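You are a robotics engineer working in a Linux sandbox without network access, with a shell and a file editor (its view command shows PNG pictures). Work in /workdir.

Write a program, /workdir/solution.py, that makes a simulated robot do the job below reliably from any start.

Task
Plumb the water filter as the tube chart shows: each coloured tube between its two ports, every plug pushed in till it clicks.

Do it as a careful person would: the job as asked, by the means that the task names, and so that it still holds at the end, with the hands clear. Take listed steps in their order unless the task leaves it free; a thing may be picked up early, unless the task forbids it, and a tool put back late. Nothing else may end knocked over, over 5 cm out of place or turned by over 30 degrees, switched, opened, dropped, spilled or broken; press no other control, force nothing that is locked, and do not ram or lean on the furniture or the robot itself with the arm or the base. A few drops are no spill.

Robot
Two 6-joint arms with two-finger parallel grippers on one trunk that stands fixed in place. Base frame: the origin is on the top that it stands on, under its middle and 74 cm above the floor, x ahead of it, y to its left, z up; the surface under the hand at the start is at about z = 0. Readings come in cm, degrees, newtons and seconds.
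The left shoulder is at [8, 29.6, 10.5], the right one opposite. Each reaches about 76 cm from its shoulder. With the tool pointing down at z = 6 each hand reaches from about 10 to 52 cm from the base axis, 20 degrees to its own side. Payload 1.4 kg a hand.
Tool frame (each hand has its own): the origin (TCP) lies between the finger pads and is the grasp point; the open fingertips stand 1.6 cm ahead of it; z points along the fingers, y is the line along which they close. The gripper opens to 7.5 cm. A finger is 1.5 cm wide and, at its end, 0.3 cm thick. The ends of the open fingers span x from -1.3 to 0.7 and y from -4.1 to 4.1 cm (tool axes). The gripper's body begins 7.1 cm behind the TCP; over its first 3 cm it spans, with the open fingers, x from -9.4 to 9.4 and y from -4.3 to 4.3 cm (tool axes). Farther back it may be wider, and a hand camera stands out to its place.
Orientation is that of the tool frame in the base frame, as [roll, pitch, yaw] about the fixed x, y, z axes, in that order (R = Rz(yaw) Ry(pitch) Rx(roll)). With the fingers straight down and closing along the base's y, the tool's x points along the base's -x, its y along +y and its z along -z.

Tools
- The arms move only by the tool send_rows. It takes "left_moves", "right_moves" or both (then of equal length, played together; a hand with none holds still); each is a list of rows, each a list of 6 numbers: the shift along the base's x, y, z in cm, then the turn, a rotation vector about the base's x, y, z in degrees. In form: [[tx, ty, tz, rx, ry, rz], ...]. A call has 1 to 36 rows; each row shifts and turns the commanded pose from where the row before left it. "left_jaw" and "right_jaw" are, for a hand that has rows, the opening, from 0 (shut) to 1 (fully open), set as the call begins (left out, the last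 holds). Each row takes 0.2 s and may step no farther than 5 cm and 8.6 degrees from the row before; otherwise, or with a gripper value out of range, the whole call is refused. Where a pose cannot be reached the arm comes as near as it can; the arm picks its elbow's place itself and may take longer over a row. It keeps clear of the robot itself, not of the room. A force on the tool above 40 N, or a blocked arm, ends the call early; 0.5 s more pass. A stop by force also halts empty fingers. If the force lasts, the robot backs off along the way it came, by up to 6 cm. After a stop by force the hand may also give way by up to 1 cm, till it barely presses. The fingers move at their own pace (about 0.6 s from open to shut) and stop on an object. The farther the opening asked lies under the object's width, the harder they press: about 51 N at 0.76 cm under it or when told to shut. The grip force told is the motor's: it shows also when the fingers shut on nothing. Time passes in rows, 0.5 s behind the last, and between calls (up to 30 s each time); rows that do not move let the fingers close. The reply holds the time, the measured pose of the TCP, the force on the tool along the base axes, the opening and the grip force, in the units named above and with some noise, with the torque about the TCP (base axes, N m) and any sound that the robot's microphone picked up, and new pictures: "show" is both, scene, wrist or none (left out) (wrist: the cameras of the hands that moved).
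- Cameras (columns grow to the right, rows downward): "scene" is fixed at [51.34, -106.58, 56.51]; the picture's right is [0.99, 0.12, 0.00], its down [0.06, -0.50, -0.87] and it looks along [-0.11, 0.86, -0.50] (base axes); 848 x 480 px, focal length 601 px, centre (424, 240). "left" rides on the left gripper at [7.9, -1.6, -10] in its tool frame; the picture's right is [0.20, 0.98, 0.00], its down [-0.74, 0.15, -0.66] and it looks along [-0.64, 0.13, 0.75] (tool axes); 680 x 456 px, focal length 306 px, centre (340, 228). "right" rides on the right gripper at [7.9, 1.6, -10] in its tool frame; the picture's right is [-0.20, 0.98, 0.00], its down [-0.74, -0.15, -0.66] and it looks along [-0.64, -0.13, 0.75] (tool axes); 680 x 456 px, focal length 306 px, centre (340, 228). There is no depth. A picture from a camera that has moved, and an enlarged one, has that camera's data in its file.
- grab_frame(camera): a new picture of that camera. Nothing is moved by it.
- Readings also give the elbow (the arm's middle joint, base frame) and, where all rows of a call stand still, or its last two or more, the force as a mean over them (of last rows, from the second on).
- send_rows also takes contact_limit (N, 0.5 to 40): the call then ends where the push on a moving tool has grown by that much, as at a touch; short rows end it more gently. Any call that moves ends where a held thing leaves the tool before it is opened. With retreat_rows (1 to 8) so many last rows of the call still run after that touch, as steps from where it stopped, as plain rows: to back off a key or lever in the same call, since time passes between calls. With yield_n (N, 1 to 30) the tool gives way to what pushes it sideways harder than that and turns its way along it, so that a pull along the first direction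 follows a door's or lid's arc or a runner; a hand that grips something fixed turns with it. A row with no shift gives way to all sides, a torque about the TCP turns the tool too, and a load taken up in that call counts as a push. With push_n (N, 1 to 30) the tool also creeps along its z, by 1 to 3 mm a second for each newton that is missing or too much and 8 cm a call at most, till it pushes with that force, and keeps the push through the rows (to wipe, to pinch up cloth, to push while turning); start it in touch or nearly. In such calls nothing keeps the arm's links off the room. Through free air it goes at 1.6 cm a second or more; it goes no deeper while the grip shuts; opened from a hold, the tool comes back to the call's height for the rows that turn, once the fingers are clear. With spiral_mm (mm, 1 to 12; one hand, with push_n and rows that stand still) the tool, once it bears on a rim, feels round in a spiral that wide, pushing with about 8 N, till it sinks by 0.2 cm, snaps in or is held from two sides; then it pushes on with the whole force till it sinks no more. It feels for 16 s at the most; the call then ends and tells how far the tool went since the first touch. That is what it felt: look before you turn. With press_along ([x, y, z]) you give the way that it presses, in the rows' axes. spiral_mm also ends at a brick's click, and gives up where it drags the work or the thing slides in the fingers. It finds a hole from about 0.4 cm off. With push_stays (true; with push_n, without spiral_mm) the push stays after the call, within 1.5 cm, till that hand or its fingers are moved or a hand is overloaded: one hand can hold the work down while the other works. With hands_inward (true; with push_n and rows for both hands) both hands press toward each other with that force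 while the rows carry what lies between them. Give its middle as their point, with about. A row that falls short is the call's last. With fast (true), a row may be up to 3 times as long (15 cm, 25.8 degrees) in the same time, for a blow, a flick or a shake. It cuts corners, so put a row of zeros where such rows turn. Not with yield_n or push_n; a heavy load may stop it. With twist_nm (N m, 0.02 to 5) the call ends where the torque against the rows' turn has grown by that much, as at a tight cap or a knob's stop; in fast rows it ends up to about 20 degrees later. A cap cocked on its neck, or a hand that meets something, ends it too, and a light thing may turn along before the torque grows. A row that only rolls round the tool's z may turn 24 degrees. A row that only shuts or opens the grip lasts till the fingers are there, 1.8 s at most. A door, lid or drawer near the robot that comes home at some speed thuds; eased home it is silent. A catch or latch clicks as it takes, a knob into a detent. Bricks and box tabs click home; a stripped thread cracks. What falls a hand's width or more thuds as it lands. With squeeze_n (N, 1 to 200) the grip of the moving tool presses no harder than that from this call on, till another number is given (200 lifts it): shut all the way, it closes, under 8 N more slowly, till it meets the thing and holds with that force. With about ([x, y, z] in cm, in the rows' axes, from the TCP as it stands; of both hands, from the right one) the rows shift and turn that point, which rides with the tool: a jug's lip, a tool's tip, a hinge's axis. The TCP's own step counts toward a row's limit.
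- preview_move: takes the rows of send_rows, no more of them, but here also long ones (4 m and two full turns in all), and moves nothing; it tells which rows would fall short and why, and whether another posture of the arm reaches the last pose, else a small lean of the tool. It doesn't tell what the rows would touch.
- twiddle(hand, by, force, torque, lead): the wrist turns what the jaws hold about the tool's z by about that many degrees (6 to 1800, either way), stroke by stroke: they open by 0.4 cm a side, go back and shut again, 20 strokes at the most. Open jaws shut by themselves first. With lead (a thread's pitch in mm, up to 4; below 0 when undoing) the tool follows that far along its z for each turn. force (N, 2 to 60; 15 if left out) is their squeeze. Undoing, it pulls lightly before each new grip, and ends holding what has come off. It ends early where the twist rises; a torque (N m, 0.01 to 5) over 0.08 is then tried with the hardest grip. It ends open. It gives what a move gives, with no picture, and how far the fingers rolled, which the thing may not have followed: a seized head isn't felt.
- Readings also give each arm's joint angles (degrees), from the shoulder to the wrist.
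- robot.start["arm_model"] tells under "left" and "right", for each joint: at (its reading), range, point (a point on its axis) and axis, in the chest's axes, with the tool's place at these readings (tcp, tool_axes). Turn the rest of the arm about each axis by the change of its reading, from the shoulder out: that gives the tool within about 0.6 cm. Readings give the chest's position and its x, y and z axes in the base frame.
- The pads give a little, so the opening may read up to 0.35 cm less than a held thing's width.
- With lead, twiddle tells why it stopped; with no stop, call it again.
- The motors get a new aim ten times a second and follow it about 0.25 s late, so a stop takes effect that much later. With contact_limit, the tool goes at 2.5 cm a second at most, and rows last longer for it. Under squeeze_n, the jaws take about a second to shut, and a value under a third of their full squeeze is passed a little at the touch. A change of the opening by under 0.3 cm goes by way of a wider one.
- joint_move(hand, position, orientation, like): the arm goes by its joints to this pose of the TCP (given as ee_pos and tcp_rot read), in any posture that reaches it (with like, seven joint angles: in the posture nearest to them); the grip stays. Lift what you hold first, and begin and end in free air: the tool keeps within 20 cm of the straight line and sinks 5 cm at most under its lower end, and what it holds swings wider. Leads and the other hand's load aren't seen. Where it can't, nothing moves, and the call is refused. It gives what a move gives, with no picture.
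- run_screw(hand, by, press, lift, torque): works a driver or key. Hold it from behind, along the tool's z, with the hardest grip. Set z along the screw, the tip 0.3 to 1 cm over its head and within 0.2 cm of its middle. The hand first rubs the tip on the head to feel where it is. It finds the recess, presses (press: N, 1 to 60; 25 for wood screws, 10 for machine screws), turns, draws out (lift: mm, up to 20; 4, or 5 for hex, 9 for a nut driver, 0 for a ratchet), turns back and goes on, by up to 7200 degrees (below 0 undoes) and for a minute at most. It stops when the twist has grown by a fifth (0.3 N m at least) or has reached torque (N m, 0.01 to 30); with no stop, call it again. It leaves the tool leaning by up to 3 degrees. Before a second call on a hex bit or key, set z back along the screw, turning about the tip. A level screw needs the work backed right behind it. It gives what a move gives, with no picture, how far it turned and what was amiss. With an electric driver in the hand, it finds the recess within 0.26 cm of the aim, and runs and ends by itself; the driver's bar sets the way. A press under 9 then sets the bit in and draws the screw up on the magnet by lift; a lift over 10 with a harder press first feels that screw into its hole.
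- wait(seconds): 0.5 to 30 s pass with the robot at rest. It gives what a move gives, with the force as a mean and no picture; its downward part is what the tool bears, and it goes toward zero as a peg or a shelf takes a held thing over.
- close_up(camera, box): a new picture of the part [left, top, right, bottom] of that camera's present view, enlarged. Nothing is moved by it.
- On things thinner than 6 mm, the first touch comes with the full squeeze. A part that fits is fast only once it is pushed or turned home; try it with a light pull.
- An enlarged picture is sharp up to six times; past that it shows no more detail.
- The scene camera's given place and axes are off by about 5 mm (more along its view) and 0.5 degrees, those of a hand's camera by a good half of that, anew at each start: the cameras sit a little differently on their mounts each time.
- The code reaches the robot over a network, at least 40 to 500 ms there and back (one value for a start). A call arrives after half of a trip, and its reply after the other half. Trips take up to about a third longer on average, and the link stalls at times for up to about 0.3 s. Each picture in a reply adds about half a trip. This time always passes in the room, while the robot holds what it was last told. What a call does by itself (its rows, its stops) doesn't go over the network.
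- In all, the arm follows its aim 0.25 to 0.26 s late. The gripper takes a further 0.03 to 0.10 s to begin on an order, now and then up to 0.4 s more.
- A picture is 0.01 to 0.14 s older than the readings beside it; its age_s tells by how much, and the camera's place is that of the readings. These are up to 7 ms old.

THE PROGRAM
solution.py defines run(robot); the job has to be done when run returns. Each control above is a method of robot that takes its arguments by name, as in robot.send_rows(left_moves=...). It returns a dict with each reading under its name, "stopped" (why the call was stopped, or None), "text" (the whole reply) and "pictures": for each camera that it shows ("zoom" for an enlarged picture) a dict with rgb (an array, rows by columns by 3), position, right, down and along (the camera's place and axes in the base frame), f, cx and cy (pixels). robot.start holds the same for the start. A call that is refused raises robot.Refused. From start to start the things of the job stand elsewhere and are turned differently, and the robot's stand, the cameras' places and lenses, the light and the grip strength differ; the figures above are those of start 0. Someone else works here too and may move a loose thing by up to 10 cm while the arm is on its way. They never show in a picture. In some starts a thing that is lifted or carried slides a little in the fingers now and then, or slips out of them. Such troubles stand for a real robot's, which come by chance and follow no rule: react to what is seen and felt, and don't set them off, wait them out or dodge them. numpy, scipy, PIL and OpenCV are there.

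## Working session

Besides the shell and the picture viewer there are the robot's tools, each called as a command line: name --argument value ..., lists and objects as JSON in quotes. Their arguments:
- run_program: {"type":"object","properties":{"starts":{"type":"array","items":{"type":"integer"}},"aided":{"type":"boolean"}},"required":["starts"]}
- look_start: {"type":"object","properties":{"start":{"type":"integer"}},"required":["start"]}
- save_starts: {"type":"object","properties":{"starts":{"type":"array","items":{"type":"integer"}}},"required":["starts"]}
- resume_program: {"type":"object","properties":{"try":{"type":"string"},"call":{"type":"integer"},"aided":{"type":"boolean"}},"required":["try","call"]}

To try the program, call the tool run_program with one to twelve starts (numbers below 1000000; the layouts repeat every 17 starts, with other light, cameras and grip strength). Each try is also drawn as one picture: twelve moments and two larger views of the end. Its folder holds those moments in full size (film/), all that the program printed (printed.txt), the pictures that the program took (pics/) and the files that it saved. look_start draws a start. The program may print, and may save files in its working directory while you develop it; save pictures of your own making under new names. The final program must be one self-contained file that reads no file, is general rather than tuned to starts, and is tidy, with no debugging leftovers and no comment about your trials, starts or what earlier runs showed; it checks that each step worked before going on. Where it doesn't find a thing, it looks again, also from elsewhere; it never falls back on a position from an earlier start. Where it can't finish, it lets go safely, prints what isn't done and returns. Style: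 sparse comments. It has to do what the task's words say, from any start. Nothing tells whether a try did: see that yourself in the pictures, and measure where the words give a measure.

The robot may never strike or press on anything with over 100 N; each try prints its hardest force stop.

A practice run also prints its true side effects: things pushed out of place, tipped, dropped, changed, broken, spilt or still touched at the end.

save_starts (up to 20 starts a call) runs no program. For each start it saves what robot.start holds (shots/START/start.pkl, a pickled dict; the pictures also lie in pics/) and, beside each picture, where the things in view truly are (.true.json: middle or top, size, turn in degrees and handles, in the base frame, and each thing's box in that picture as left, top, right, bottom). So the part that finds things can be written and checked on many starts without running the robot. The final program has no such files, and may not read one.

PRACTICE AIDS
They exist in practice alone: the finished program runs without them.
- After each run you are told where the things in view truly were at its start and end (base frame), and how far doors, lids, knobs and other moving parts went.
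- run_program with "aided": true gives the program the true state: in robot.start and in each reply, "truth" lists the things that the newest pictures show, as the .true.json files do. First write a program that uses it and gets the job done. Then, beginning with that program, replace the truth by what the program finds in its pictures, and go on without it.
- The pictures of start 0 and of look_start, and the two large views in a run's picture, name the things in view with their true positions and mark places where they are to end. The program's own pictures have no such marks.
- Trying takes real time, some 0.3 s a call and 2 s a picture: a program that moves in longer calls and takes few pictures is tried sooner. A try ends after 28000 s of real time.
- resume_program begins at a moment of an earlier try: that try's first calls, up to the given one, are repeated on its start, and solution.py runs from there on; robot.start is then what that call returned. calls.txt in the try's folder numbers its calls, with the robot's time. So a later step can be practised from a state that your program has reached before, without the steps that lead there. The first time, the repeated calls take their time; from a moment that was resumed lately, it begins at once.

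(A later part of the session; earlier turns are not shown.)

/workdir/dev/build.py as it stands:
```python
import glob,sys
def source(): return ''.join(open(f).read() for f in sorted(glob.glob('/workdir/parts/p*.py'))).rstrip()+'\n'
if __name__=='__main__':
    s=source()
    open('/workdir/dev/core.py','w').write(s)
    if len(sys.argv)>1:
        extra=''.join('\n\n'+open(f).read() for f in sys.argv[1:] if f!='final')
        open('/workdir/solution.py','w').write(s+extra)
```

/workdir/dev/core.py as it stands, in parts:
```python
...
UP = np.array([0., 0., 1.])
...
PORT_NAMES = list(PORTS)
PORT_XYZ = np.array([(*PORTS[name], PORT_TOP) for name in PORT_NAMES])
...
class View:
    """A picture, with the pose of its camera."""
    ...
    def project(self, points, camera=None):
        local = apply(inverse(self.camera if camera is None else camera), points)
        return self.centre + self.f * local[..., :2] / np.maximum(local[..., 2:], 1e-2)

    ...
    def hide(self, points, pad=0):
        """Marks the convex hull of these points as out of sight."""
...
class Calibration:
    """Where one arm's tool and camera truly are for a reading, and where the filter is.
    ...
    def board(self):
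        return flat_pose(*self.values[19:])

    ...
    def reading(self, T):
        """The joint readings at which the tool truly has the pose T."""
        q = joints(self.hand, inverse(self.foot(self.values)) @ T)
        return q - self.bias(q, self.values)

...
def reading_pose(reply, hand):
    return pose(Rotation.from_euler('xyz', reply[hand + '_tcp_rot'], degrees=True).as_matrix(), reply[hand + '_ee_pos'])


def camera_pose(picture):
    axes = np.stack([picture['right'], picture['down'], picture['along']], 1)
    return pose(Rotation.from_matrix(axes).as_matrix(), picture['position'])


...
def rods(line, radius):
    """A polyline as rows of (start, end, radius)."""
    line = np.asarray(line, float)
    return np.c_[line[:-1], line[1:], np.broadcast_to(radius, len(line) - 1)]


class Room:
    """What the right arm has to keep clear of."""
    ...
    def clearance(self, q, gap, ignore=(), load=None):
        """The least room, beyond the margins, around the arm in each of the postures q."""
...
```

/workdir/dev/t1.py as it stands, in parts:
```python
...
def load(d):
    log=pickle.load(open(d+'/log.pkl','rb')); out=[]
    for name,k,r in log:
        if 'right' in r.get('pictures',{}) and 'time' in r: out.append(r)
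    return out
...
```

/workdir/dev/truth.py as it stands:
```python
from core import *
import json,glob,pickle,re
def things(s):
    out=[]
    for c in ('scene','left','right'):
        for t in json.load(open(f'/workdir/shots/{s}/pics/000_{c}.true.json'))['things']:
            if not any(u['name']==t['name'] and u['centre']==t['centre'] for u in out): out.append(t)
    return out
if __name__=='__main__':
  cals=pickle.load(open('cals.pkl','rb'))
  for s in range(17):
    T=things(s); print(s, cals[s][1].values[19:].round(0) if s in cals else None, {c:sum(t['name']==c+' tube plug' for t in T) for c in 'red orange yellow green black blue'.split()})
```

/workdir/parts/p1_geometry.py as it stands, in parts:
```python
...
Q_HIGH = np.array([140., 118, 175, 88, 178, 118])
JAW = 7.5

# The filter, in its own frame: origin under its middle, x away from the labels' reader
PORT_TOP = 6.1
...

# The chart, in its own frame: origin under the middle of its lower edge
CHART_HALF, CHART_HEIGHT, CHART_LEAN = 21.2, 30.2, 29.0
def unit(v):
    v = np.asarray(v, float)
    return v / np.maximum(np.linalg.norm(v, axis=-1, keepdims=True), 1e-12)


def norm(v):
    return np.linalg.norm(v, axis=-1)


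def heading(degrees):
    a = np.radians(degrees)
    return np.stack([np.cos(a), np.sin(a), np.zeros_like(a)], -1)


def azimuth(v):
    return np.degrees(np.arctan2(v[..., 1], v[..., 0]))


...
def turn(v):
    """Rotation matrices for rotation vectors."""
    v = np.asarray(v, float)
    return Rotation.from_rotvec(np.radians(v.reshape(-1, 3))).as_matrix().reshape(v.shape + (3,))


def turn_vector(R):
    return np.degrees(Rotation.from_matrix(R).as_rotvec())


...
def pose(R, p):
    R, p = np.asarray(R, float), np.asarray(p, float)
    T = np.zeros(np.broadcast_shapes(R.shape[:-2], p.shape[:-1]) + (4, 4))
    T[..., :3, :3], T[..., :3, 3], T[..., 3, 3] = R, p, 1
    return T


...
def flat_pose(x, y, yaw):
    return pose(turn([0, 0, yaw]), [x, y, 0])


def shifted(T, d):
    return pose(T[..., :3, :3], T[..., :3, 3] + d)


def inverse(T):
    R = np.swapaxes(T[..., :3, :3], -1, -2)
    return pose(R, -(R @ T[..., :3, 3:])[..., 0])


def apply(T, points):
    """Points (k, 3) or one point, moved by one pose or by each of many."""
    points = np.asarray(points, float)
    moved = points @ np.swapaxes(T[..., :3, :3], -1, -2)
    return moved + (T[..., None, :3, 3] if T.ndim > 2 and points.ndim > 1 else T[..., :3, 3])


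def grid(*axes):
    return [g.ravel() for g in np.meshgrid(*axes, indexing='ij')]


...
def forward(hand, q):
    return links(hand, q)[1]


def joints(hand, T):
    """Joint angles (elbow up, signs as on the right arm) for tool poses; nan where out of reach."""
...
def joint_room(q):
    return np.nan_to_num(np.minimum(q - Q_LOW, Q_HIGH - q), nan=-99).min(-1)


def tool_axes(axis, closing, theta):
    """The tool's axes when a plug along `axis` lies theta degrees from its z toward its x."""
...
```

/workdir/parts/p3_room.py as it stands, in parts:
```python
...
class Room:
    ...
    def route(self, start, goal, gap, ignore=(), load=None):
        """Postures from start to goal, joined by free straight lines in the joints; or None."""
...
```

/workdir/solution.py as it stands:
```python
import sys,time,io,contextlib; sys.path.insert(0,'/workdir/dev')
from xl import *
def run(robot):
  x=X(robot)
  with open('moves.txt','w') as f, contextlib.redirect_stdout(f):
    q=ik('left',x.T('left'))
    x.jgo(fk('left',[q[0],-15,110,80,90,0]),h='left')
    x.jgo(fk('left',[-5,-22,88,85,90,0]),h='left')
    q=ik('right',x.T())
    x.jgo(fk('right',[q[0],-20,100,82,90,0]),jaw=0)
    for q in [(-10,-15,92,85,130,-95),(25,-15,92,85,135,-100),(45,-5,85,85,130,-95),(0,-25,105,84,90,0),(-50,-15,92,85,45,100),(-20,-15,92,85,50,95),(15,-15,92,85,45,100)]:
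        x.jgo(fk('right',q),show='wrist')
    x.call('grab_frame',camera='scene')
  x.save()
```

```bash
cd /workdir/dev; cat > f1.py <<'EOF'
from truth import *
np.set_printoptions(precision=2,suppress=True,linewidth=200)
cals=pickle.load(open('cals.pkl','rb'))
PAIRS=[('red',0,11),('orange',1,10),('yellow',2,9),('green',3,8),('black',4,7),('blue',5,6)]
def arch(a,b):
    h=10.5 if norm(a-b)>10 else 7
    t=np.linspace(0,np.pi,9)[:,None]
    return np.r_[[a],(a+b)/2+(a-b)/2*np.cos(t)+UP*(3.3+h*np.sin(t)**.7),[b]]
def room_for(s):
    cal=cals[s][1]; room=Room(cal,np.array([-5,-22,88,85,90,0.])); room.chart=cal.board@flat_pose(16.5,-3,0); return cal,room
def grip_point(th):
    t=np.radians(th); a=np.array([np.sin(t),0,np.cos(t)])
    if abs(th)<44: return np.array([-.1,0,.8])
    down=np.sign(th)*np.array([-np.cos(t),0,np.sin(t)])
    d=max(down@[.55,0,1.6],down@[-.3,0,1.6])-.62
    return np.array([-.1,0,(d+.1*down[0])/down[2]])
def put(cal,room,port,th,az,dz=0):
    R=tool_axes(-UP,heading(az+azimuth(cal.board[:3,0])),np.full(len(az),th))
    T=pose(R,port+UP*(1.4+dz)-R@grip_point(th)); q=cal.reading(T)
    return q,room.clearance(q,1.4)
if __name__=='__main__':
  az=np.arange(-180,180,10.)
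  for s in (2,12,0,13):
    cal,room=room_for(s); P=apply(cal.board,PORT_XYZ); print('start',s,cal.values[19:])
    for name,i,j in PAIRS:
        for port,ths in ((i,(-55,-47,68)),(j,(-35,-20))):
            line=PORT_NAMES[port][:12].ljust(13)
            for th in ths:
                q,c=put(cal,room,P[port],th,az); q2,c2=put(cal,room,P[port],th,az,4)
                ok=(np.minimum(joint_room(q),joint_room(q2))>5)
                line+=' %3d '%th+''.join('#' if o and min(a,b)>-.1 else ('.' if o else ' ') for o,a,b in zip(ok,c,c2))+'|'
            print(line)
        room.tubes[name]=rods(arch(P[i],P[j]),.5)
EOF
python3 f1.py 2>&1 | grep -v Warn
```

```text
start 2 [ 33.78 -25.79  -2.94]
FEED          -55       ###          ...              | -47       ###          ##..             |  68 ...                      #########..|
SEDIMENT IN   -35    ####          ###                | -20    ###           ####               |
SEDIMENT OUT  -55       ####       .....              | -47      #####       ####.              |  68 ..                       ####.....##|
CARBON IN     -35   ....          ####                | -20   ...           ####                |
CARBON OUT    -55      ###..     .....                | -47     ####.      ..###                |  68                         ##..    ..##|
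PUMP IN       -35  ....          ####                 | -20  ...           ####                 |
PUMP OUT      -55    .##...   ...#.                   | -47    .##..    ..##..                  |  68                        ##.     .#   |
MEMBRANE IN   -35 ...           ###                   | -20 ...           ####                 .|
WASTE         -55  ......   ...###                    | -47  ...#.     .####                    |  68                      .#.     .##    |
DRAIN         -35 ..           ###                   .| -20 ..           ####                  .|
PURE          -55 .....     ..###                     | -47 .....     .####                     |  68                     ...     .##     |
TAP           -35 ...        #####                  ..| -20 ..          ##....              ....|
start 12 [ 35.86 -29.15  -3.09]
FEED          -55      ####         ....              | -47      ####         ###.              |  68 ...                     ##########..|
SEDIMENT IN   -35    ###           ###                | -20    ###           ###                |
SEDIMENT OUT  -55      ####       .....               | -47     #####        ####               |  68 .                       #####....###|
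CARBON IN     -35   ....          ###                 | -20  ....           ####                |
CARBON OUT    -55    .###..     .#...                 | -47    .###.      .#####                |  68                         ##.    ..## |
PUMP IN       -35  ....          ###                  | -20 ....           ####                 |
PUMP OUT      -55   ..#..     ..##.                   | -47  ...#..     ..##..                  |  68                       #..    ...#   |
MEMBRANE IN   -35 ...           ###                   | -20 ...           ###                  .|
WASTE         -55 .....      .####                    | -47 .....      .####                   .|  68                     ....    .###    |
DRAIN         -35 ..           ###                   .| -20 ..           ###                   .|
PURE          -55 ....      .####                    .| -47 ....      .#####                  ..|  68                    .....  .####     |
TAP           -35 ..         #####                 ...| -20 ..          ##...               ....|
start 0 [ 28.08 -24.77  43.79]
FEED          -55       #        ...                  | -47      ##        .##                  |  68                            .   .    |
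SEDIMENT IN   -35 #####         #####                 | -20 ####          #######             ##|
SEDIMENT OUT  -55                                     | -47                                     |  68                                     |
CARBON IN     -35 ...         ######                ..| -20 ...          ######              ...|
CARBON OUT    -55                                     | -47                                     |  68                                     |
PUMP IN       -35 ..         #####                 ...| -20 ..          ######              ....|
PUMP OUT      -55 ...   ...###                     ...| -47 ...   ..####                    ....|  68                   ..     .#         |
MEMBRANE IN   -35 .          ####                 #...| -20            #####                #...|
WASTE         -55       .#####                   .....| -47        #####                   .....|  68                .....   .###         |
DRAIN         -35           ####                  ....| -20           ####                  ... |
PURE          -55        ####                    .... | -47        #####                  ..... |  68               .........#####        |
TAP           -35         #####                 ..... | -20          #####               .....  |
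start 13 [ 42.56 -12.7   45.17]
FEED          -55   ###          ...                  | -47   ###          ###                  |  68                      #############. |
SEDIMENT IN   -35   ##           ##                   | -20   #            #                    |
SEDIMENT OUT  -55  ####        ###.                   | -47  ####        ####                   |  68                     ##############  |
CARBON IN     -35  ..           ##                    | -20               #                     |
CARBON OUT    -55 ...         ###                     | -47 ...         ####                    |  68                    ...###########   |
PUMP IN       -35  .           ##                     | -20  .           #                      |
PUMP OUT      -55 ..         ###                     .| -47 ..         ####                    .|  68                  .....##########    |
MEMBRANE IN   -35 .           #                       | -20                                     |
WASTE         -55 .          ###                    ..| -47 .          ###                    ..|  68                  .....#########     |
DRAIN         -35                                     | -20                                     |
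PURE          -55           ###                     ..| -47           ###                    ...|  68                 .......########     |
TAP           -35            ##                     ..| -20            #                        |
```

```bash
cd /workdir/dev; cat > f2.py <<'EOF'
from f1 import *
az=np.arange(-180,180,3.)
for s in (0,13,6,3,1):
    cal,room=room_for(s); P=apply(cal.board,PORT_XYZ); print('start',s,cal.values[19:], cal.values[3:9])
    for name,i,j in PAIRS:
        for port in (i,j):
            line=PORT_NAMES[port][:12].ljust(13)+'r=%2.0f '%norm(P[port,:2]-[6,-30])
            for th in (-55,-47,-40,-32,-24,-16,-8,10,30,50,62,68):
                q,c=put(cal,room,P[port],th,az); q2,c2=put(cal,room,P[port],th,az,2.5)
                jr=np.minimum(joint_room(q),joint_room(q2)); ok=(np.minimum(c,c2)>-.1)
                line+=' %3d:%2d/%2.0f'%(th,ok.sum(),jr[ok].max()) if ok.any() else '          '
            print(line)
        room.tubes[name]=rods(arch(P[i],P[j]),.5)
EOF
python3 f2.py 2>&1 | grep -v Warn; python3 -c "
import pickle
m=pickle.load(open('../shots/0/start.pkl','rb'))['arm_model']['right']
print(m)" | head -c 1500
```

```text
start 0 [ 28.08 -24.77  43.79] [-0.   -0.08  0.4   2.15 -1.88  0.69]
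FEED         r=16  -55:13/ 9 -47:32/11 -40:39/13 -32:46/14 -24:76/14 -16:95/14  -8:91/13  10:79/22  30:44/27  50:25/21  62: 9/13          
SEDIMENT IN  r=28  -55:16/32 -47:29/33 -40:40/31 -32:46/29 -24:52/26 -16:68/24  -8:84/21  10:78/28  30:68/47  50:57/42  62:15/30  68:13/25
SEDIMENT OUT r=11                      -40:14/ 4 -32:20/ 4 -24:43/ 5 -16:45/ 7  -8:47/ 9  10:37/15  30:25/15                              
CARBON IN    r=29            -47: 5/14 -40:20/32 -32:22/29 -24:27/26 -16:41/24  -8:63/21  10:53/28  30:56/48  50:36/43                    
CARBON OUT   r=13  -55:10/ 6 -47:12/ 6 -40:18/ 7 -32:25/ 8 -24:52/ 9 -16:49/ 9  -8:35/11  10:24/19  30:16/19                              
PUMP IN      r=32            -47: 2/16 -40:19/31 -32:20/29 -24:27/26 -16:38/24  -8:69/21  10:57/27  30:50/51  50:31/45                    
PUMP OUT     r=18  -55:14/18 -47:19/19 -40:25/22 -32:32/21 -24:46/19 -16:58/17  -8:39/15  10:25/24  30:23/32  50:14/29  62: 9/24  68: 4/20
MEMBRANE IN  r=36            -47:12/32 -40:18/30 -32:22/28 -24:25/25 -16:31/22  -8:47/19  10:61/24  30:52/51  50:27/50  62: 1/32          
WASTE        r=23  -55:17/31 -47:20/30 -40:24/30 -32:27/27 -24:31/25 -16:45/22  -8:35/20  10:13/27  30: 6/40  50:22/36  62:15/30  68:12/24
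DRAIN        r=40  -55: 4/23 -47: 8/29 -40:15/27 -32:16/25 -24:18/23 -16:20/20  -8:28/16  10:63/20  30:28/48  50:21/55  62: 8/40  68: 5/23
PURE         r=27  -55:18/36 -47:20/33 -40:22/31 -32:24/29 -24:28/26 -16:23/23  -8:13/16                      50:12/41  62:15/31  68:14/26
TAP          r=33  -55:15/35 -47:16/33 -40:18/31 -32:19/28 -24:22/25 -16:13/23  -8:16/20                      50:18/47  62:14/37  68:13/32
start 13 [ 42.56 -12.7   45.17] [-0.   -0.35 -0.38 -4.93 -0.11  1.6 ]
FEED         r=33  -55:12/30 -47:27/29 -40:29/27 -32:31/24 -24:32/21 -16:35/18  -8:44/15  10:78/19  30:62/44  50:55/46  62:46/35  68:45/29
SEDIMENT IN  r=47  -55: 7/22 -47:10/20 -40:16/21 -32:15/17 -24:15/15 -16:10/ 9  -8: 3/ 4            30:49/39  50:51/64  62:16/53  68:15/48
SEDIMENT OUT r=30  -55:24/32 -47:27/29 -40:25/27 -32:27/24 -24:28/22 -16:29/18  -8:33/15  10:47/20  30:63/43  50:52/42  62:50/32  68:47/26
CARBON IN    r=48                      -40: 8/21 -32: 8/16 -24: 7/14 -16: 5/ 9  -8: 1/ 3            30:35/38  50:34/65  62: 1/27          
CARBON OUT   r=31  -55:14/32 -47:15/30 -40:16/27 -32:17/24 -24:18/22 -16:15/19  -8:11/ 8  10:34/20  30:40/43  50:37/44  62:37/33  68:36/27
PUMP IN      r=49                      -40: 7/19 -32: 6/15 -24: 5/12 -16: 3/ 7                      30:30/36  50:29/69                    
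PUMP OUT     r=34  -55:12/31 -47:13/29 -40:14/26 -32:16/24 -24:16/21 -16:12/18  -8: 2/ 4  10:25/19  30:36/44  50:33/46  62:33/35  68:33/30
MEMBRANE IN  r=53            -47: 6/17 -40: 6/16 -32: 5/11 -24: 3/ 7                                30:25/30  50:26/70  62: 1/64          
WASTE        r=37  -55:11/30 -47:12/28 -40:13/26 -32:14/23 -24:14/20 -16: 6/17            10:13/16  30: 6/44  50:30/50  62:31/39  68:30/34
DRAIN        r=56  -55: 3/15 -47: 3/12 -40: 3/11 -32: 2/ 7                                          30: 6/ 9  50:18/60  62: 7/54  68: 6/30
PURE         r=40  -55:10/28 -47:11/26 -40:12/25 -32:12/22 -24:13/19            -8: 3/ 6                      50:18/53  62:24/42  68:25/37
TAP          r=47  -55: 8/26 -47: 8/23 -40: 9/21 -32: 8/17 -24: 8/15 -16: 5/ 9                                50:20/64  62:20/53  68:19/48
start 6 [ 43.18 -13.06  47.33] [ 0.   -0.33 -0.23 -4.54  1.72  2.24]
FEED         r=33  -55:12/29 -47:27/29 -40:30/28 -32:31/25 -24:35/22 -16:37/18  -8:47/15  10:78/20  30:63/44  50:55/46  62:47/35  68:46/30
SEDIMENT IN  r=46  -55: 7/22 -47: 9/20 -40:17/22 -32:16/17 -24:15/15 -16:12/10  -8: 5/ 4            30:49/40  50:51/64  62:17/54  68:16/48
SEDIMENT OUT r=30  -55:23/31 -47:25/31 -40:25/28 -32:25/26 -24:27/21 -16:27/19  -8:31/15  10:47/21  30:63/43  50:51/42  62:48/33  68:47/27
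CARBON IN    r=48                      -40: 8/21 -32: 8/17 -24: 7/14 -16: 5/ 9  -8: 1/ 3            30:35/38  50:33/66  62: 1/22          
CARBON OUT   r=31  -55:14/31 -47:15/29 -40:15/28 -32:17/24 -24:18/22 -16:16/19  -8: 9/ 8  10:34/20  30:39/44  50:36/43  62:35/32  68:35/26
PUMP IN      r=50                      -40: 7/18 -32: 6/15 -24: 5/12 -16: 3/ 6                      30:28/36  50:28/70                    
PUMP OUT     r=35  -55:12/31 -47:14/29 -40:14/27 -32:15/24 -24:16/21 -16:13/18  -8: 1/ 4  10:25/19  30:34/45  50:32/46  62:32/35  68:32/30
MEMBRANE IN  r=53            -47: 5/16 -40: 6/15 -32: 4/11 -24: 3/ 6                                30:23/29  50:24/69  62: 1/62          
WASTE        r=38  -55:11/31 -47:12/28 -40:13/26 -32:14/23 -24:13/20 -16: 7/17            10:13/15  30: 6/44  50:29/50  62:30/41  68:29/35
DRAIN        r=57  -55: 2/13 -47: 3/12 -40: 2/10 -32: 1/ 5                                                    50:17/56  62: 6/50  68: 5/27
PURE         r=41  -55:10/30 -47:11/27 -40:12/25 -32:12/22 -24:12/19            -8: 1/ 4                      50:17/54  62:23/44  68:24/39
TAP          r=48  -55: 7/24 -47: 8/23 -40: 8/21 -32: 8/17 -24: 7/14 -16: 5/ 9  -8: 1/ 3                      50:19/66  62:19/55  68:18/49
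start 3 [ 35.37 -17.41  41.15] [-0.    0.62  0.48  1.58  0.06 -0.24]
FEED         r=27  -55: 6/33 -47:26/32 -40:36/30 -32:46/29 -24:54/26 -16:72/23  -8:86/20  10:78/27  30:68/44  50:56/41  62:38/30  68:25/25
SEDIMENT IN  r=39  -55:12/31 -47:21/30 -40:27/27 -32:29/25 -24:32/23 -16:34/20  -8:40/17  10:78/21  30:64/50  50:56/53  62:16/43  68:15/38
SEDIMENT OUT r=22  -55:20/28 -47:33/29 -40:37/29 -32:43/26 -24:46/24 -16:56/21  -8:49/18  10:48/26  30:67/38  50:48/34  62:19/28  68:14/22
CARBON IN    r=39            -47: 5/20 -40:14/28 -32:14/25 -24:15/22 -16:16/19  -8:19/16  10:50/21  30:51/50  50:38/53                    
CARBON OUT   r=23  -55:14/29 -47:19/30 -40:23/29 -32:27/26 -24:32/24 -16:43/21  -8:29/16  10:34/26  30:43/39  50:37/35  62:15/28  68:12/22
PUMP IN      r=41                      -40:13/27 -32:13/25 -24:14/22 -16:14/19  -8:17/15  10:53/18  30:45/50  50:33/56                    
PUMP OUT     r=25  -55:18/34 -47:20/32 -40:22/30 -32:24/28 -24:28/25 -16:43/23  -8:29/15  10:25/27  30:38/43  50:33/39  62:31/29  68:15/24
MEMBRANE IN  r=44            -47:10/25 -40:11/24 -32:11/22 -24:11/19 -16:11/16  -8:11/12  10:45/13  30:44/48  50:30/61  62: 2/44          
WASTE        r=29  -55:17/34 -47:18/32 -40:20/30 -32:21/29 -24:24/26 -16:17/23  -8:28/13  10:13/27  30: 7/47  50:31/43  62:29/32  68:27/26
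DRAIN        r=48  -55: 6/26 -47: 8/24 -40: 9/22 -32: 9/20 -24: 8/15 -16: 7/13  -8: 5/ 7            30:28/45  50:24/66  62:10/51  68: 8/28
PURE         r=31  -55:15/34 -47:16/32 -40:18/30 -32:19/29 -24:22/25 -16:12/14  -8:12/17                      50:20/45  62:23/34  68:23/29
TAP          r=38  -55:12/32 -47:13/29 -40:14/28 -32:15/26 -24:16/23 -16: 7/20  -8: 1/ 4                      50:22/52  62:20/41  68:19/36
start 1 [ 39.1  -27.58  -9.  ] [ 0.    0.46 -0.23 -5.43 -0.85  1.54]
FEED         r=37  -55:10/28 -47:21/26 -40:25/26 -32:26/23 -24:27/20 -16:28/17  -8:31/13  10:71/16  30:59/44  50:54/50  62:34/40  68:33/35
SEDIMENT IN  r=45  -55: 5/20 -47:18/24 -40:18/22 -32:18/19 -24:17/15 -16:14/12  -8: 8/ 7  10:16/ 4  30:51/41  50:51/61  62: 7/30  68: 6/24
SEDIMENT OUT r=30  -55:13/32 -47:26/30 -40:31/28 -32:34/25 -24:36/21 -16:41/18  -8:49/15  10:46/18  30:63/43  50:54/43  62:40/33  68:39/27
CARBON IN    r=42  -55: 3/18 -47:10/25 -40:10/23 -32:10/21 -24:11/17 -16: 9/13  -8: 9/ 9  10:33/ 9  30:47/42  50:44/58                    
CARBON OUT   r=27  -55:16/32 -47:32/28 -40:30/27 -32:29/24 -24:28/21 -16:32/18  -8:35/15  10:32/18  30:55/40  50:51/37  62:44/30  68:26/24
PUMP IN      r=41            -47: 5/22 -40:12/24 -32:12/22 -24:11/18 -16:11/14  -8:10/10  10:33/12  30:44/43  50:40/55  62: 7/30  68: 5/22
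PUMP OUT     r=24  -55:13/29 -47:15/28 -40:19/26 -32:26/23 -24:26/20 -16:25/17  -8:31/13  10:25/19  30:50/38  50:44/34  62:25/29  68:22/23
MEMBRANE IN  r=41  -55: 8/28 -47:11/26 -40:11/23 -32:11/21 -24:12/19 -16:11/15  -8:11/10  10:39/12  30:44/43  50:39/55  62:10/33  68: 7/25
WASTE        r=24  -55:17/28 -47:18/28 -40:19/26 -32:20/22 -24:22/20 -16:17/13  -8:28/12  10:13/19  30:10/36  50:31/33  62:18/28  68:14/23
DRAIN        r=42  -55: 9/27 -47:10/25 -40:11/23 -32:11/20 -24:11/18 -16:10/14  -8: 9/10  10:36/10  30:35/43  50:32/56  62:18/46  68:15/40
PURE         r=24  -55:13/29 -47:15/28 -40:18/26 -32:20/23 -24:22/20 -16:20/16  -8:12/14                      50:28/34  62:14/28  68:11/23
TAP          r=30  -55:14/33 -47:15/29 -40:17/28 -32:17/24 -24:18/21                                          50:30/43  62:27/33  68:26/27
{'at': [-62.01, 21.28, 0.0, 80.09, 77.98, 90.46, -61.88], 'range': [[-148.0, 173.0], [-88.0, 118.0], [0.0, 0.0], [2.0, 175.0], [-88.0, 88.0], [2.0, 178.0], [-118.0, 118.0]], 'point': [[6.0, -30.0, -4.09], [6.94, -31.76, 0.0], [6.94, -31.76, 0.0], [11.44, -40.22, 24.6], [23.27, -62.48, 25.66], [25.16, -66.04, 18.31], [23.3, -62.6, 14.73]], 'axis': [[0.0, 0.0, 1.0], [0.883, 0.4694, 0.0], [0.0, 0.0, 0.0], [0.883, 0.4694, 0.0], [0.883, 0.4694, 0.0], [-0.4694, 0.8829, -0.0114], [-0.0017, -0.0138, -0.9999]], 'slides': [False, False, False, False, False, False, False], 'tcp': [18.88, -62.77, 1.64], 'tool_axes': [[-1.0, 0.0023, 0.0017], [0.0022, 0.9999, -0.0138], [-0.0017, -0.0138, -0.9999]]}
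```

```bash
cd /workdir
cat > parts/p4_arm.py <<'EOF'
class Setback(Exception):
    """A step didn't work out."""


class Arm:
    """Moves the right arm by true poses and takes its pictures."""

    def __init__(self, robot):
        self.robot, self.state = robot, robot.start
        self.cal = Calibration('right', inverse(reading_pose(self.state, 'right'))
                               @ camera_pose(self.state['pictures']['right']))
        self.room = Room(self.cal, PARKED)

    def posture(self, hand='right'):
        return joints(hand, reading_pose(self.state, hand))

    @property
    def tool(self):
        return self.cal.tool(self.posture())

    @property
    def gap(self):
        return self.state['right_grip_width']

    def send(self, poses, hand='right', rest=2, gap=None, **options):
        """Goes through these poses, given as they would be read; tells whether it was stopped."""
        poses = np.concatenate([[reading_pose(self.state, hand)], poses]) if len(poses) else np.eye(4)[None]
        rows = []
        for a, b in zip(poses, poses[1:]):
            step = np.r_[b[:3, 3] - a[:3, 3], turn_vector(b[:3, :3] @ a[:3, :3].T)]
            parts = 1 + int(max(norm(step[:3]) / 4.9, norm(step[3:]) / 8.5))
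            rows += [(step / parts).tolist()] * parts
        rows += [[0.0] * 6] * rest
        if gap is not None:
            options[hand + '_jaw'] = gap / JAW
        for k in range(0, len(rows), 36):
            self.state = self.robot.send_rows(**{hand + '_moves': rows[k:k + 36]}, **options)
            if self.state['stopped']:
                return True
        return False

    def follow(self, postures, hand='right', pace=1.0, **options):
        poses = []
        for a, b in zip(postures, postures[1:]):
            T = forward(hand, np.linspace(a, b, 21))
            length = 20 * max(norm(np.diff(T[:, :3, 3], axis=0)).max() / 4.6,
                              norm(turn_vector(T[1:, :3, :3] @ np.swapaxes(T[:-1, :3, :3], 1, 2))).max() / 8.0)
            n = int(length / pace) + 4
            speed = np.minimum(np.minimum(np.arange(1, n + 1), np.arange(n, 0, -1)), 3)
            poses.append(forward(hand, a + (np.cumsum(speed) / speed.sum())[:, None] * (b - a)))
        return self.send(np.concatenate(poses), hand, **options)

    def travel(self, goal, gap=None, ignore=(), load=None, **options):
        """Goes to a posture on a free way."""
        width = self.gap if gap is None else max(gap, self.gap)
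        way = self.room.route(self.posture(), goal, width, ignore, load)
        if way is None:
            raise Setback('no free way')
        if self.follow(way, gap=gap, **options):
            raise Setback('the arm was stopped on its way')

    def slide(self, goal, step=1.5, **options):
        """Goes straight to a true pose; tells whether it was stopped."""
        q = self.cal.reading(pose_line(self.tool, goal, step)[1:])
        if joint_room(q).min() < -1:
            raise Setback('out of reach')
        return self.send(forward('right', q), **options)

    def settle(self, goal, point=(0, 0, 0), within=0.08, tries=4):
        """Works off what the soft joints leave over; tells how far the point is still off."""
        for _ in range(tries):
            if norm(apply(self.tool, point) - apply(goal, point)) < within:
                break
            self.slide(goal, rest=2)
        return norm(apply(self.tool, point) - apply(goal, point))

    def grip(self, gap, **options):
        self.send([], rest=3, gap=gap, **options)
        return self.gap

    def view(self, picture):
        q = joints('right', camera_pose(picture) @ inverse(self.cal.given_mount))
        view = View(picture, self.cal.tool(q) @ self.cal.mount, q, self.gap)
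        hide_fingers(view, self.cal.tool(q))
        return view

    def look(self):
        return self.view(self.robot.grab_frame(camera='right')['pictures']['right'])

    def close_up(self, point, half):
        """An enlarged picture of what lies within `half` of a point."""
        lens = self.robot.start['pictures']['right']
        view = View(lens, self.tool @ self.cal.mount)
        rows = np.clip(half * view.f / norm(point - view.camera[:3, 3]), view.size[1] / 12, view.size[1] / 2)
        reach = rows * view.size / view.size[1]
        middle = np.clip(view.project(point), reach, view.size - reach)
        box = [int(round(k)) for k in np.r_[middle - reach, middle + reach]]
        return self.view(self.robot.close_up(camera='right', box=box)['pictures']['zoom'])


def pose_line(a, b, step):
    shift, twist = b[:3, 3] - a[:3, 3], turn_vector(b[:3, :3] @ a[:3, :3].T)
    t = np.linspace(0, 1, 2 + int(max(norm(shift), norm(twist) / 3) / step))[:, None]
    return pose(turn(t * twist) @ a[:3, :3], a[:3, 3] + t * shift)


def hide_fingers(view, tool):
    half = view.gap / 2
    edge = [(0.55, 1.6, 0.25), (-0.3, 1.6, 0.25), (-1.3, 0.5, 0.45), (0.75, 0, 0.55)]
    root = [(0.75, -1.5, 1.1), (-2.3, -1.5, 1.1)]
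    base = [(0.75, -5, 2.7), (0.75, -6.2, 2.8), (-9.2, -4.8, 2.7), (-9.2, -6.2, 2.8)]
    for side in (-1, 1):
        for outline in (edge + root, root + base):
            view.hide(apply(tool, [(x, side * (half + t * k), z) for x, z, t in outline for k in (0, 1)]), view.f / 200)
    wide = max(4.5, half + 2.9)
    view.hide(apply(tool, np.stack(grid([0.9, -9.2], [-wide, wide], [-6.0, -9.5]), 1)), view.f / 100)


EOF
python3 - <<'EOF'
s=open('/workdir/parts/p1_geometry.py').read()
s=s.replace("JAW = 7.5\n","JAW = 7.5\nPARKED = np.array([-5., -22, 88, 85, 90, 0])\n")
open('/workdir/parts/p1_geometry.py','w').write(s)
EOF
cd dev; python3 build.py; cat ../runs/008_start2/calls.txt | cut -c1-150; cat > f3.py <<'EOF'
from f1 import *
# direct pick feasibility at theta=-45
for s in sorted(cals):
    cal,room=room_for(s); out=[]
    for t in things(s):
        if t['name'].endswith('plug'):
            tb=[u for u in things(s) if u['name']==t['name'][:-5]]
            c=np.array(t['centre']); a=heading(t['yaw']+90.)
            ref=np.array(tb[0]['centre']) if tb else 2*c-cal.board[:3,3]
            if a@(c-ref)<0: a=-a
            r=[]
            for th in (-45.,-90.,90.):
                R=tool_axes(a,np.cross(a,UP)*(1 if th>0 else -1),np.array(th))
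                if R[2,2]>0: R=tool_axes(a,np.cross(UP,a)*(1 if th>0 else -1),np.array(th))
                T=pose(R,c-R@grip_point(th)); q=cal.reading(np.array([T,shifted(T,4*UP)])); r.append(joint_room(q).min())
            out.append('%s %d/%d/%d'%(t['name'][:3],*r))
    print(s,' | '.join(out))
EOF
python3 f3.py 2>&1 | grep -v Warn
```

```text
1 2.3 s send_rows
2 4.1 s send_rows
3 7.2 s send_rows
4 12.5 s send_rows
5 14.9 s send_rows
6 16.9 s send_rows
7 22.2 s send_rows
8 27.8 s send_rows
9 30.0 s send_rows
10 32.4 s send_rows
11 32.7 s grab_frame
0 red -99/-29/-99 | red -99/-15/-99 | ora -99/-11/15 | ora -99/14/9 | yel -99/-40/16 | yel -99/-23/13 | gre -36/-2/29 | blu -19/14/29 | blu -7/24/28 | bla -99/-99/-99 | bla -99/-99/-99
1 red -32/1/11 | red -99/10/4 | ora -99/-6/-99 | ora -99/-99/-99 | yel -53/-35/21 | yel -40/-9/22 | gre -44/-29/14 | gre -44/-10/11 | blu -99/-32/0 | blu -99/-17/-99
2 red -43/-25/19 | red -99/-10/15 | ora -99/-8/-99 | ora -99/-99/-99 | yel -56/-48/27 | yel -45/-25/26 | blu -99/-15/15 | bla -99/1/-99 | bla -99/-99/-99
3 red -99/-14/-99 | red -99/-99/-99 | ora -99/-19/-99 | ora -99/-99/-99 | yel -99/-21/1 | yel -99/-6/-99 | gre -42/-21/28 | gre -29/-2/27 | blu -14/13/22 | blu -8/19/16
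5 red -99/-11/19 | red -99/1/13 | ora -99/-21/-99 | ora -99/-99/-99 | yel -40/-21/28 | yel -29/-5/26 | gre -99/-41/20 | blu -99/-50/9 | bla -99/-13/2 | bla -99/0/-99
6 red -99/-99/-99 | red -99/-99/-99 | ora -14/6/5 | ora 11/-99/-7 | yel -99/-30/-6 | yel -99/-15/-99 | gre -57/-46/23 | gre -61/-56/23 | blu 2/21/21 | blu 32/16/9
9 red -99/-56/-99 | red -99/-99/-99 | ora -99/-23/-99 | ora -99/-99/-99 | yel -99/1/-3 | yel -99/-99/-99 | gre -52/-40/27 | blu -32/-2/17 | bla -99/-99/-99 | bla -99/-99/-99
10 red -99/-35/15 | red -99/-20/10 | ora -99/-6/-99 | ora -99/-99/-99 | yel -61/-60/30 | yel -51/-37/30 | blu -29/-4/23 | blu 53/15/-23 | bla -99/-11/-99 | bla -99/-1/-99
11 red -99/-41/-99 | red -99/-26/-99 | ora -99/-10/-99 | ora -99/-99/-99 | yel -47/-29/22 | yel -57/-49/23 | gre -54/-42/27 | gre -41/-16/27 | blu -36/-13/21 | bla -99/-99/-99
12 red -33/-13/20 | red -99/-6/16 | ora -99/-4/-99 | ora -99/-99/-99 | yel -32/5/27 | gre -48/-31/26 | gre -35/-11/24 | blu -25/1/21 | blu -22/11/14 | bla 39/-99/-1
13 red -99/-28/-99 | red -99/-13/-99 | ora -99/2/3 | ora -99/-3/-99 | yel -50/-40/18 | yel -63/-62/18 | gre -28/16/20 | gre -12/21/22 | blu -29/-3/16 | blu -29/7/12
```

```bash
cd /workdir/dev; cat > f3.py <<'EOF'
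from f1 import *
def plugs(s,cal):
    out=[]
    for t in things(s):
        if t['name'].endswith('plug'):
            tb=[u for u in things(s) if u['name']==t['name'][:-5]]
            c=np.array(t['centre']); a=heading(t['yaw']+90.)
            ref=np.array(tb[0]['centre']) if tb else 2*c-cal.board[:3,3]
            if a@(c-ref)<0: a=-a
            out.append((t['name'].split()[0],c,a))
    return out
if __name__=='__main__':
  for s in range(17):
    cal,room=room_for(s if s in cals else 2); out=[]
    for name,c,a in sorted(plugs(s,cal),key=lambda p:p[0]):
        th,be=grid(np.r_[np.arange(-120,-44,5.),np.arange(60,136,5.)],np.arange(-30,31,5.))
        y=np.cross(UP,a)*np.sign(th)[:,None]*np.cos(np.radians(be))[:,None]+UP*np.sin(np.radians(be))[:,None]
        R=tool_axes(a,y,th)
        if R[0,2,2]>0: R=tool_axes(a,-y,th)
        T=pose(R,c-R@np.array([0,0,1.])); jr=np.minimum(joint_room(cal.reading(T)),joint_room(cal.reading(shifted(T,3*UP))))
        ok=jr>6
        k=np.argmin(np.where(ok,abs(be)+.01*abs(abs(th)-90),999))
        out.append('%s r%d %s'%(name[:3],norm(c[:2]-[6,-30]),'%d/%d'%(th[k],be[k]) if ok.any() else 'NONE'))
    print(s,' | '.join(out))
EOF
python3 f3.py 2>&1 | grep -v Warn
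```

```text
0 bla r54 115/0 | bla r57 125/0 | blu r26 -90/0 | blu r31 -90/0 | gre r19 90/0 | ora r40 90/0 | ora r45 -90/0 | red r46 95/0 | red r49 105/0 | yel r39 90/0 | yel r41 90/0
1 blu r43 95/0 | blu r46 100/0 | gre r36 90/0 | gre r39 90/0 | ora r51 110/0 | ora r56 -90/-15 | red r39 90/0 | red r44 -90/0 | yel r17 90/0 | yel r19 90/0
2 bla r49 -95/0 | bla r54 -95/10 | blu r39 90/0 | ora r48 100/0 | ora r52 -110/0 | red r36 90/0 | red r39 90/0 | yel r24 90/0 | yel r26 90/0
3 blu r37 -90/0 | blu r42 -90/0 | gre r26 90/0 | gre r29 90/0 | ora r49 105/0 | ora r54 -110/0 | red r52 110/0 | red r56 130/0 | yel r45 95/0 | yel r49 100/0
4 blu r41 90/0 | blu r46 -90/0 | gre r26 90/0 | gre r30 90/0 | ora r51 110/0 | ora r55 -100/-10 | red r38 90/0 | red r42 90/0 | yel r18 90/0 | yel r20 90/0
5 bla r45 95/0 | bla r49 105/0 | blu r43 90/0 | gre r38 90/0 | ora r50 105/0 | ora r54 -115/0 | red r39 90/0 | red r43 90/0 | yel r31 90/0 | yel r34 90/0
6 blu r32 -90/0 | blu r37 -90/0 | gre r23 90/0 | gre r22 90/0 | ora r45 -90/0 | ora r50 75/0 | red r52 115/0 | red r56 -115/5 | yel r45 95/0 | yel r48 105/0
7 blu r37 -90/0 | blu r42 -90/0 | gre r30 90/0 | gre r34 90/0 | ora r47 -90/0 | ora r52 -90/-10 | red r53 110/0 | red r56 125/0 | yel r48 100/0 | yel r49 105/0
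8 blu r43 90/0 | blu r44 95/0 | gre r17 90/0 | gre r21 -90/0 | ora r47 100/0 | ora r51 -95/0 | red r41 90/0 | red r43 90/0 | yel r24 90/0 | yel r28 -90/0
9 bla r59 130/0 | bla r63 -115/20 | blu r40 90/0 | gre r28 90/0 | ora r51 110/0 | ora r55 -110/0 | red r53 110/0 | red r55 115/0 | yel r47 95/0 | yel r51 -100/0
10 bla r47 95/0 | bla r51 -110/0 | blu r36 90/0 | blu r41 -90/0 | ora r50 105/0 | ora r54 -95/-10 | red r40 90/0 | red r43 90/0 | yel r22 90/0 | yel r23 90/0
11 bla r56 120/0 | blu r35 90/0 | gre r23 90/0 | gre r26 90/0 | ora r48 100/0 | ora r52 -115/0 | red r50 105/0 | red r53 110/0 | yel r33 90/0 | yel r31 90/0
12 bla r50 -75/0 | blu r37 90/0 | blu r42 -90/0 | gre r30 90/0 | gre r34 90/0 | ora r51 -100/0 | ora r56 -90/-20 | red r37 90/0 | red r40 90/0 | yel r18 90/0
13 blu r35 90/0 | blu r39 -90/0 | gre r16 -90/0 | gre r21 -90/0 | ora r44 95/0 | ora r49 -90/-5 | red r48 105/0 | red r52 110/0 | yel r33 90/0 | yel r32 90/0
14 blu r43 -90/0 | blu r48 -90/0 | gre r36 90/0 | gre r40 -90/0 | ora r51 105/0 | ora r54 120/0 | red r39 90/0 | red r42 90/0 | yel r27 90/0 | yel r29 90/0
15 blu r41 -90/0 | blu r46 -90/0 | gre r31 90/0 | gre r35 90/0 | ora r53 115/0 | ora r57 -120/-5 | red r39 90/0 | red r42 90/0 | yel r15 -90/0 | yel r20 -90/0
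16 bla r48 100/0 | bla r51 110/0 | blu r47 95/0 | gre r37 90/0 | ora r50 105/0 | ora r55 -100/-10 | red r38 -90/0 | red r43 -90/0 | yel r28 90/0 | yel r29 90/0
```

```bash
cd /workdir; python3 - <<'EOF'
s=open('/workdir/parts/p1_geometry.py').read()
s=s.replace("# The chart, in its own","""# A plug is given by the middle of its body and its axis toward the stem
PLUG_RADIUS, PLUG_FRONT, PLUG_TIP, PLUG_REAR = 0.75, 1.2, 2.45, -2.15
TUBE_RADIUS, U_WIDTH = 0.32, 5.2

# The chart, in its own""")
open('/workdir/parts/p1_geometry.py','w').write(s)
EOF
cat > parts/p6_plan.py <<'EOF'
SLANT = -45.0
FINGERTIPS = np.array([(x, y, 1.6) for x in (0.55, -0.3) for y in (-0.85, 0.85)])


def table_grasps(middle, axis, theta, roll=0.0):
    """Tool poses that take lying plugs with the fingertips just over the table."""
    across = unit(np.cross(axis, UP)) * np.sign(theta)[..., None]
    R = tool_axes(axis, across + np.tan(np.radians(roll))[..., None] * UP, theta)
    T = pose(R, middle + 0.1 * R[..., 0])
    lowest = apply(T, FINGERTIPS)[..., 2].min(-1)
    return shifted(T, R[..., 2] * np.minimum((0.1 - lowest) / R[..., 2, 2], -0.3)[..., None])


def upright_grasps(middle, grip, bearing):
    """Tool poses that hold a plug (middle and axis in the tool's axes) upright, closing along the bearings."""
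    theta = np.degrees(np.arctan2(grip[1][0], grip[1][2]))
    R = tool_axes(-UP, heading(bearing), np.full(np.shape(bearing), theta))
    return pose(R, middle - R @ grip[0])


def u_line(middle, axis, side, length, sag=0.0):
    """Points along a tube in its rest shape, from one plug's tip round to the other's."""
    back = np.array([-PLUG_TIP, 2, length / 2, length - 2, length, length - 2, length / 2, 2, -PLUG_TIP])
    across = U_WIDTH * np.array([0, 0, 0, 0, 0.5, 1, 1, 1, 1])
    droop = sag * np.array([0, 0, 0.08, 0.2, 0.3, 0.42, 0.65, 0.9, 1.1]) * length
    level = norm(axis[..., None, :2])
    return (middle[..., None, :] - (back + 0.3 * droop * level)[..., None] * axis[..., None, :]
            + across[:, None] * side[..., None, :] - (droop * level)[..., None] * UP)


def densify(line, parts=3):
    t = np.linspace(0, 1, parts, endpoint=False)[:, None]
    inner = line[..., :-1, None, :] * (1 - t) + line[..., 1:, None, :] * t
    return np.concatenate([inner.reshape(line.shape[:-2] + (-1, 3)), line[..., -1:, :]], -2)


def arch_line(a, b, length):
    """Points along a tube between two upright plugs."""
    span = norm(a - b)
    rise = np.sqrt(max((2 * length / np.pi) ** 2 * 2 - (span / 2) ** 2, 25))
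    t = np.linspace(0, np.pi, 9)[:, None]
    return np.r_[[a], (a + b) / 2 + (a - b) / 2 * np.cos(t) + UP * (-PLUG_REAR + rise * np.sin(t) ** 0.7), [b]]


def ease(room, poses, gap, ignore=(), keep=60):
    """How comfortable each sequence of tool poses is (below 0: not possible)."""
    q = room.cal.reading(poses)
    out = np.minimum(joint_room(q).min(-1) - 4, 14) / 14
    order = np.argsort(-out)
    tried = order[out[order] > 0][:keep]
    free = room.clearance(q[tried].reshape(-1, 6), gap, ignore).reshape(q[tried].shape[:2]).min(1)
    rated = np.full(len(out), -9.0)
    rated[tried] = np.where(free < -0.25, free, out[tried] + np.minimum(free, 0.3))
    return rated


EOF
cd dev; python3 build.py; cat > e1.py <<'EOF'
import sys,time; sys.path.insert(0,'/workdir/dev')
from core import *
import pickle
np.set_printoptions(precision=2,suppress=True,linewidth=200)
class Rec:
    def __init__(s,rb): s.rb=rb; s.start=rb.start; s.log=[]; s.n=0
    def __getattr__(s,name):
        def f(**k):
            r=getattr(s.rb,name)(**k); s.log.append((name,k,r)); s.last=r
            extra=[l for l in r.get('text','').split('\n') if not l.startswith(('left_','right_','chest','time','right joints','left joints'))]
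            if name=='send_rows' and (extra or r['stopped']): print('   !',len(s.log),r['stopped'],extra)
            return r
        return f
    def save(s): pickle.dump(s.log,open('log.pkl','wb'))
def setup(robot,start):
    rb=Rec(robot); st=pickle.load(open(f'/workdir/shots/{start}/start.pkl','rb')); now=rb.start; rb.start=st
    arm=Arm(rb); arm.cal.values=pickle.load(open('/workdir/dev/cals.pkl','rb'))[start][1].values
    arm.state=now if 'right_ee_pos' in now else rb.wait(seconds=.5)
    arm.room.chart=arm.cal.board@flat_pose(17,-5,0)
    return rb,arm
def tplugs(r,colour):
    T=r['truth']; T=T['things'] if isinstance(T,dict) else T
    tb=[t for t in T if t['name']==colour+' tube']; out=[]
    for t in T:
        if t['name']==colour+' tube plug':
            c=np.array(t['centre']); a=heading(t['yaw']+90.)
            if tb and a@(c-tb[0]['centre'])<0: a=-a
            out.append((c-.125*a,a,t))
    return out
def F(arm,tag=''):
    s=arm.state; print('%s t=%.0f'%(tag,s['time']),'tool',arm.tool[:3,3],'F',s['right_wrist_force'],'w',s['right_grip_width'],s['right_finger_force'])
def scene_zoom(rb,p,half=12):
    pic=rb.start['pictures']['scene']; v=View(pic,camera_pose(pic)); u=v.project(p); h=max(40,half*v.f/norm(p-v.camera[:3,3])); r=np.array([h*848/480,h]); u=np.clip(u,r,v.size-r)
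    return rb.close_up(camera='scene',box=[int(k) for k in np.r_[u-r,u+r]])
EOF
cat > ../solution.py <<'EOF'
import sys; sys.path.insert(0,'/workdir/dev')
from e1 import *
def run(robot):
  rb,arm=setup(robot,2)
  try:
    room=arm.room; cal=arm.cal
    r=rb.grab_frame(camera='scene'); P=tplugs(r,'yellow'); print(P)
    m,a,_=max(P,key=lambda p:p[0][0]); m[2]=.75
    T=table_grasps(m,a,np.array(90.),np.array(0.))
    arm.travel(cal.reading(shifted(T,6*UP)),gap=3.2); arm.settle(shifted(T,6*UP)); arm.look()
    arm.slide(T); print('off',arm.settle(T)); F(arm,'down')
    arm.grip(0); F(arm,'grip')
    grip=apply(inverse(arm.tool),m),arm.tool[:3,:3].T@a; print(grip)
    arm.slide(shifted(arm.tool,13*UP)); F(arm,'up')
    m2=np.array([24,-8,.75]); a2=heading(140.)
    T2=table_grasps(m2,a2,np.array(90.),np.array(0.)); print(cal.reading(T2), cal.reading(table_grasps(m2,a2,np.array(-45.),np.array(0.))))
    m2=np.array([16,-58,.75]); a2=heading(-170.)
    T2=table_grasps(m2,a2,np.array(90.),np.array(0.)); print(cal.reading(T2), cal.reading(table_grasps(m2,a2,np.array(-45.),np.array(0.))))
    arm.travel(cal.reading(shifted(T2,13*UP))); scene_zoom(rb,m2+5*UP,14)
    arm.slide(shifted(T2,.2*UP)); arm.settle(shifted(T2,.1*UP)); F(arm,'laid'); arm.grip(3.2)
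    arm.slide(shifted(T2,10*UP)); r=scene_zoom(rb,m2,14); r=rb.grab_frame(camera='scene'); print(tplugs(r,'yellow'))
  finally: rb.save()
EOF
```

```text
(no output)
```

resume_program --try "008_start2" --call 10 --aided true

```text
start 2: the program ran to its end; ended at 67 s after 22 calls; force stops 0; side effects: none; picture: runs/009_start2/film.png
truly, at the start (base frame, cm): red tube middle [38.3, -61.5, 0.4]; red tube plug middle [33.8, -53.3, 0.8], turned 16.0 degrees; red tube plug middle [38.9, -52.2, 0.8], turned -172.0 degrees; orange tube middle [46.1, 9.3, 0.4]; orange tube plug middle [44.4, -0.7, 0.8], turned 175.0 degrees; orange tube plug middle [49.5, -0.2, 0.8], turned 16.0 degrees; yellow tube middle [18.7, -61.7, 0.4]; yellow tube plug middle [15.3, -52.2, 0.8], turned 10.0 degrees; yellow tube plug middle [20.4, -51.7, 0.8], turned -179.0 degrees; green tube middle [21.2, 10.5, 0.4]; blue tube middle [34.9, 6.3, 0.5]; blue tube plug middle [32.6, -0.7, 0.8], turned 178.0 degrees; black tube middle [53.3, -59.7, 0.4]; black tube plug middle [51.9, -49.5, 0.8], turned -2.0 degrees; black tube plug middle [57.1, -50.2, 0.8], turned 169.0 degrees; water filter unit middle [33.9, -26.4, 3.0], turned -94.0 degrees
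truly, at the end (base frame, cm): red tube middle [38.3, -61.5, 0.4]; red tube plug middle [33.8, -53.3, 0.8], turned 16.0 degrees; red tube plug middle [38.9, -52.2, 0.8], turned -172.0 degrees; orange tube middle [46.1, 9.3, 0.4]; orange tube plug middle [44.4, -0.7, 0.8], turned 175.0 degrees; orange tube plug middle [49.5, -0.2, 0.8], turned 16.0 degrees; yellow tube middle [25.2, -59.3, 0.4]; yellow tube plug middle [16.1, -63.5, 0.8], turned 102.0 degrees; yellow tube plug middle [15.0, -58.5, 0.8], turned -91.0 degrees; green tube middle [21.2, 10.5, 0.4]; blue tube middle [34.9, 6.3, 0.5]; blue tube plug middle [32.6, -0.7, 0.8], turned 178.0 degrees; blue tube plug middle [37.8, -0.4, 0.8], turned 6.0 degrees; black tube middle [53.3, -59.7, 0.4]; black tube plug middle [51.9, -49.5, 0.8], turned -2.0 degrees; black tube plug middle [57.1, -50.2, 0.8], turned 169.0 degrees
[(array([ 15.32, -52.32,   0.8 ]), array([-0.17,  0.98,  0.  ]), {'name': 'yellow tube plug', 'centre': [15.3, -52.2, 0.8], 'size': [1.5, 1.4, 4.6], 'yaw': 10.0, 'tilt': 90, 'foot_top_z': [0.0, 1.5]}), (array([ 20.4 , -51.82,   0.8 ]), array([-0.02,  1.  , -0.  ]), {'name': 'yellow tube plug', 'centre': [20.4, -51.7, 0.8], 'size': [1.5, 1.4, 4.6], 'yaw': -179.0, 'tilt': 90, 'foot_top_z': [0.0, 1.5]})]
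off 0.032386567199060246
down t=45 tool [ 20.38 -51.74   1.68] F [0.3, -1.0, -0.2] w 3.22 0.1
grip t=47 tool [ 20.34 -51.73   1.59] F [1.1, 0.0, 0.6] w 1.32 49.8
(array([-0.1 ,  0.07,  0.84]), array([ 1., -0.,  0.]))
up t=50 tool [ 20.36 -51.68  14.28] F [0.8, 0.2, -0.8] w 1.32 50.5
[ 41.88   8.72 119.93  51.58  91.57  79.92] [  31.73   17.89  114.05   66.15   49.39 -117.26]
[-62.23  12.89 114.88  52.46  93.14 -74.17] [-53.33  25.3  104.22  75.39 132.3  123.79]
laid t=62 tool [ 15.88 -57.97   1.69] F [-0.8, 0.2, -0.8] w 1.34 49.6
[(array([ 16.22, -63.47,   0.8 ]), array([-0.98, -0.21,  0.  ]), {'name': 'yellow tube plug', 'centre': [16.1, -63.5, 0.8], 'size': [1.5, 1.4, 4.6], 'yaw': 102.0, 'tilt': 90, 'foot_top_z': [0.0, 1.5]}), (array([ 15.12, -58.5 ,   0.8 ]), array([-1.  ,  0.02, -0.  ]), {'name': 'yellow tube plug', 'centre': [15.0, -58.5, 0.8], 'size': [1.5, 1.4, 4.6], 'yaw': -91.0, 'tilt': 90, 'foot_top_z': [0.0, 1.5]})]
```

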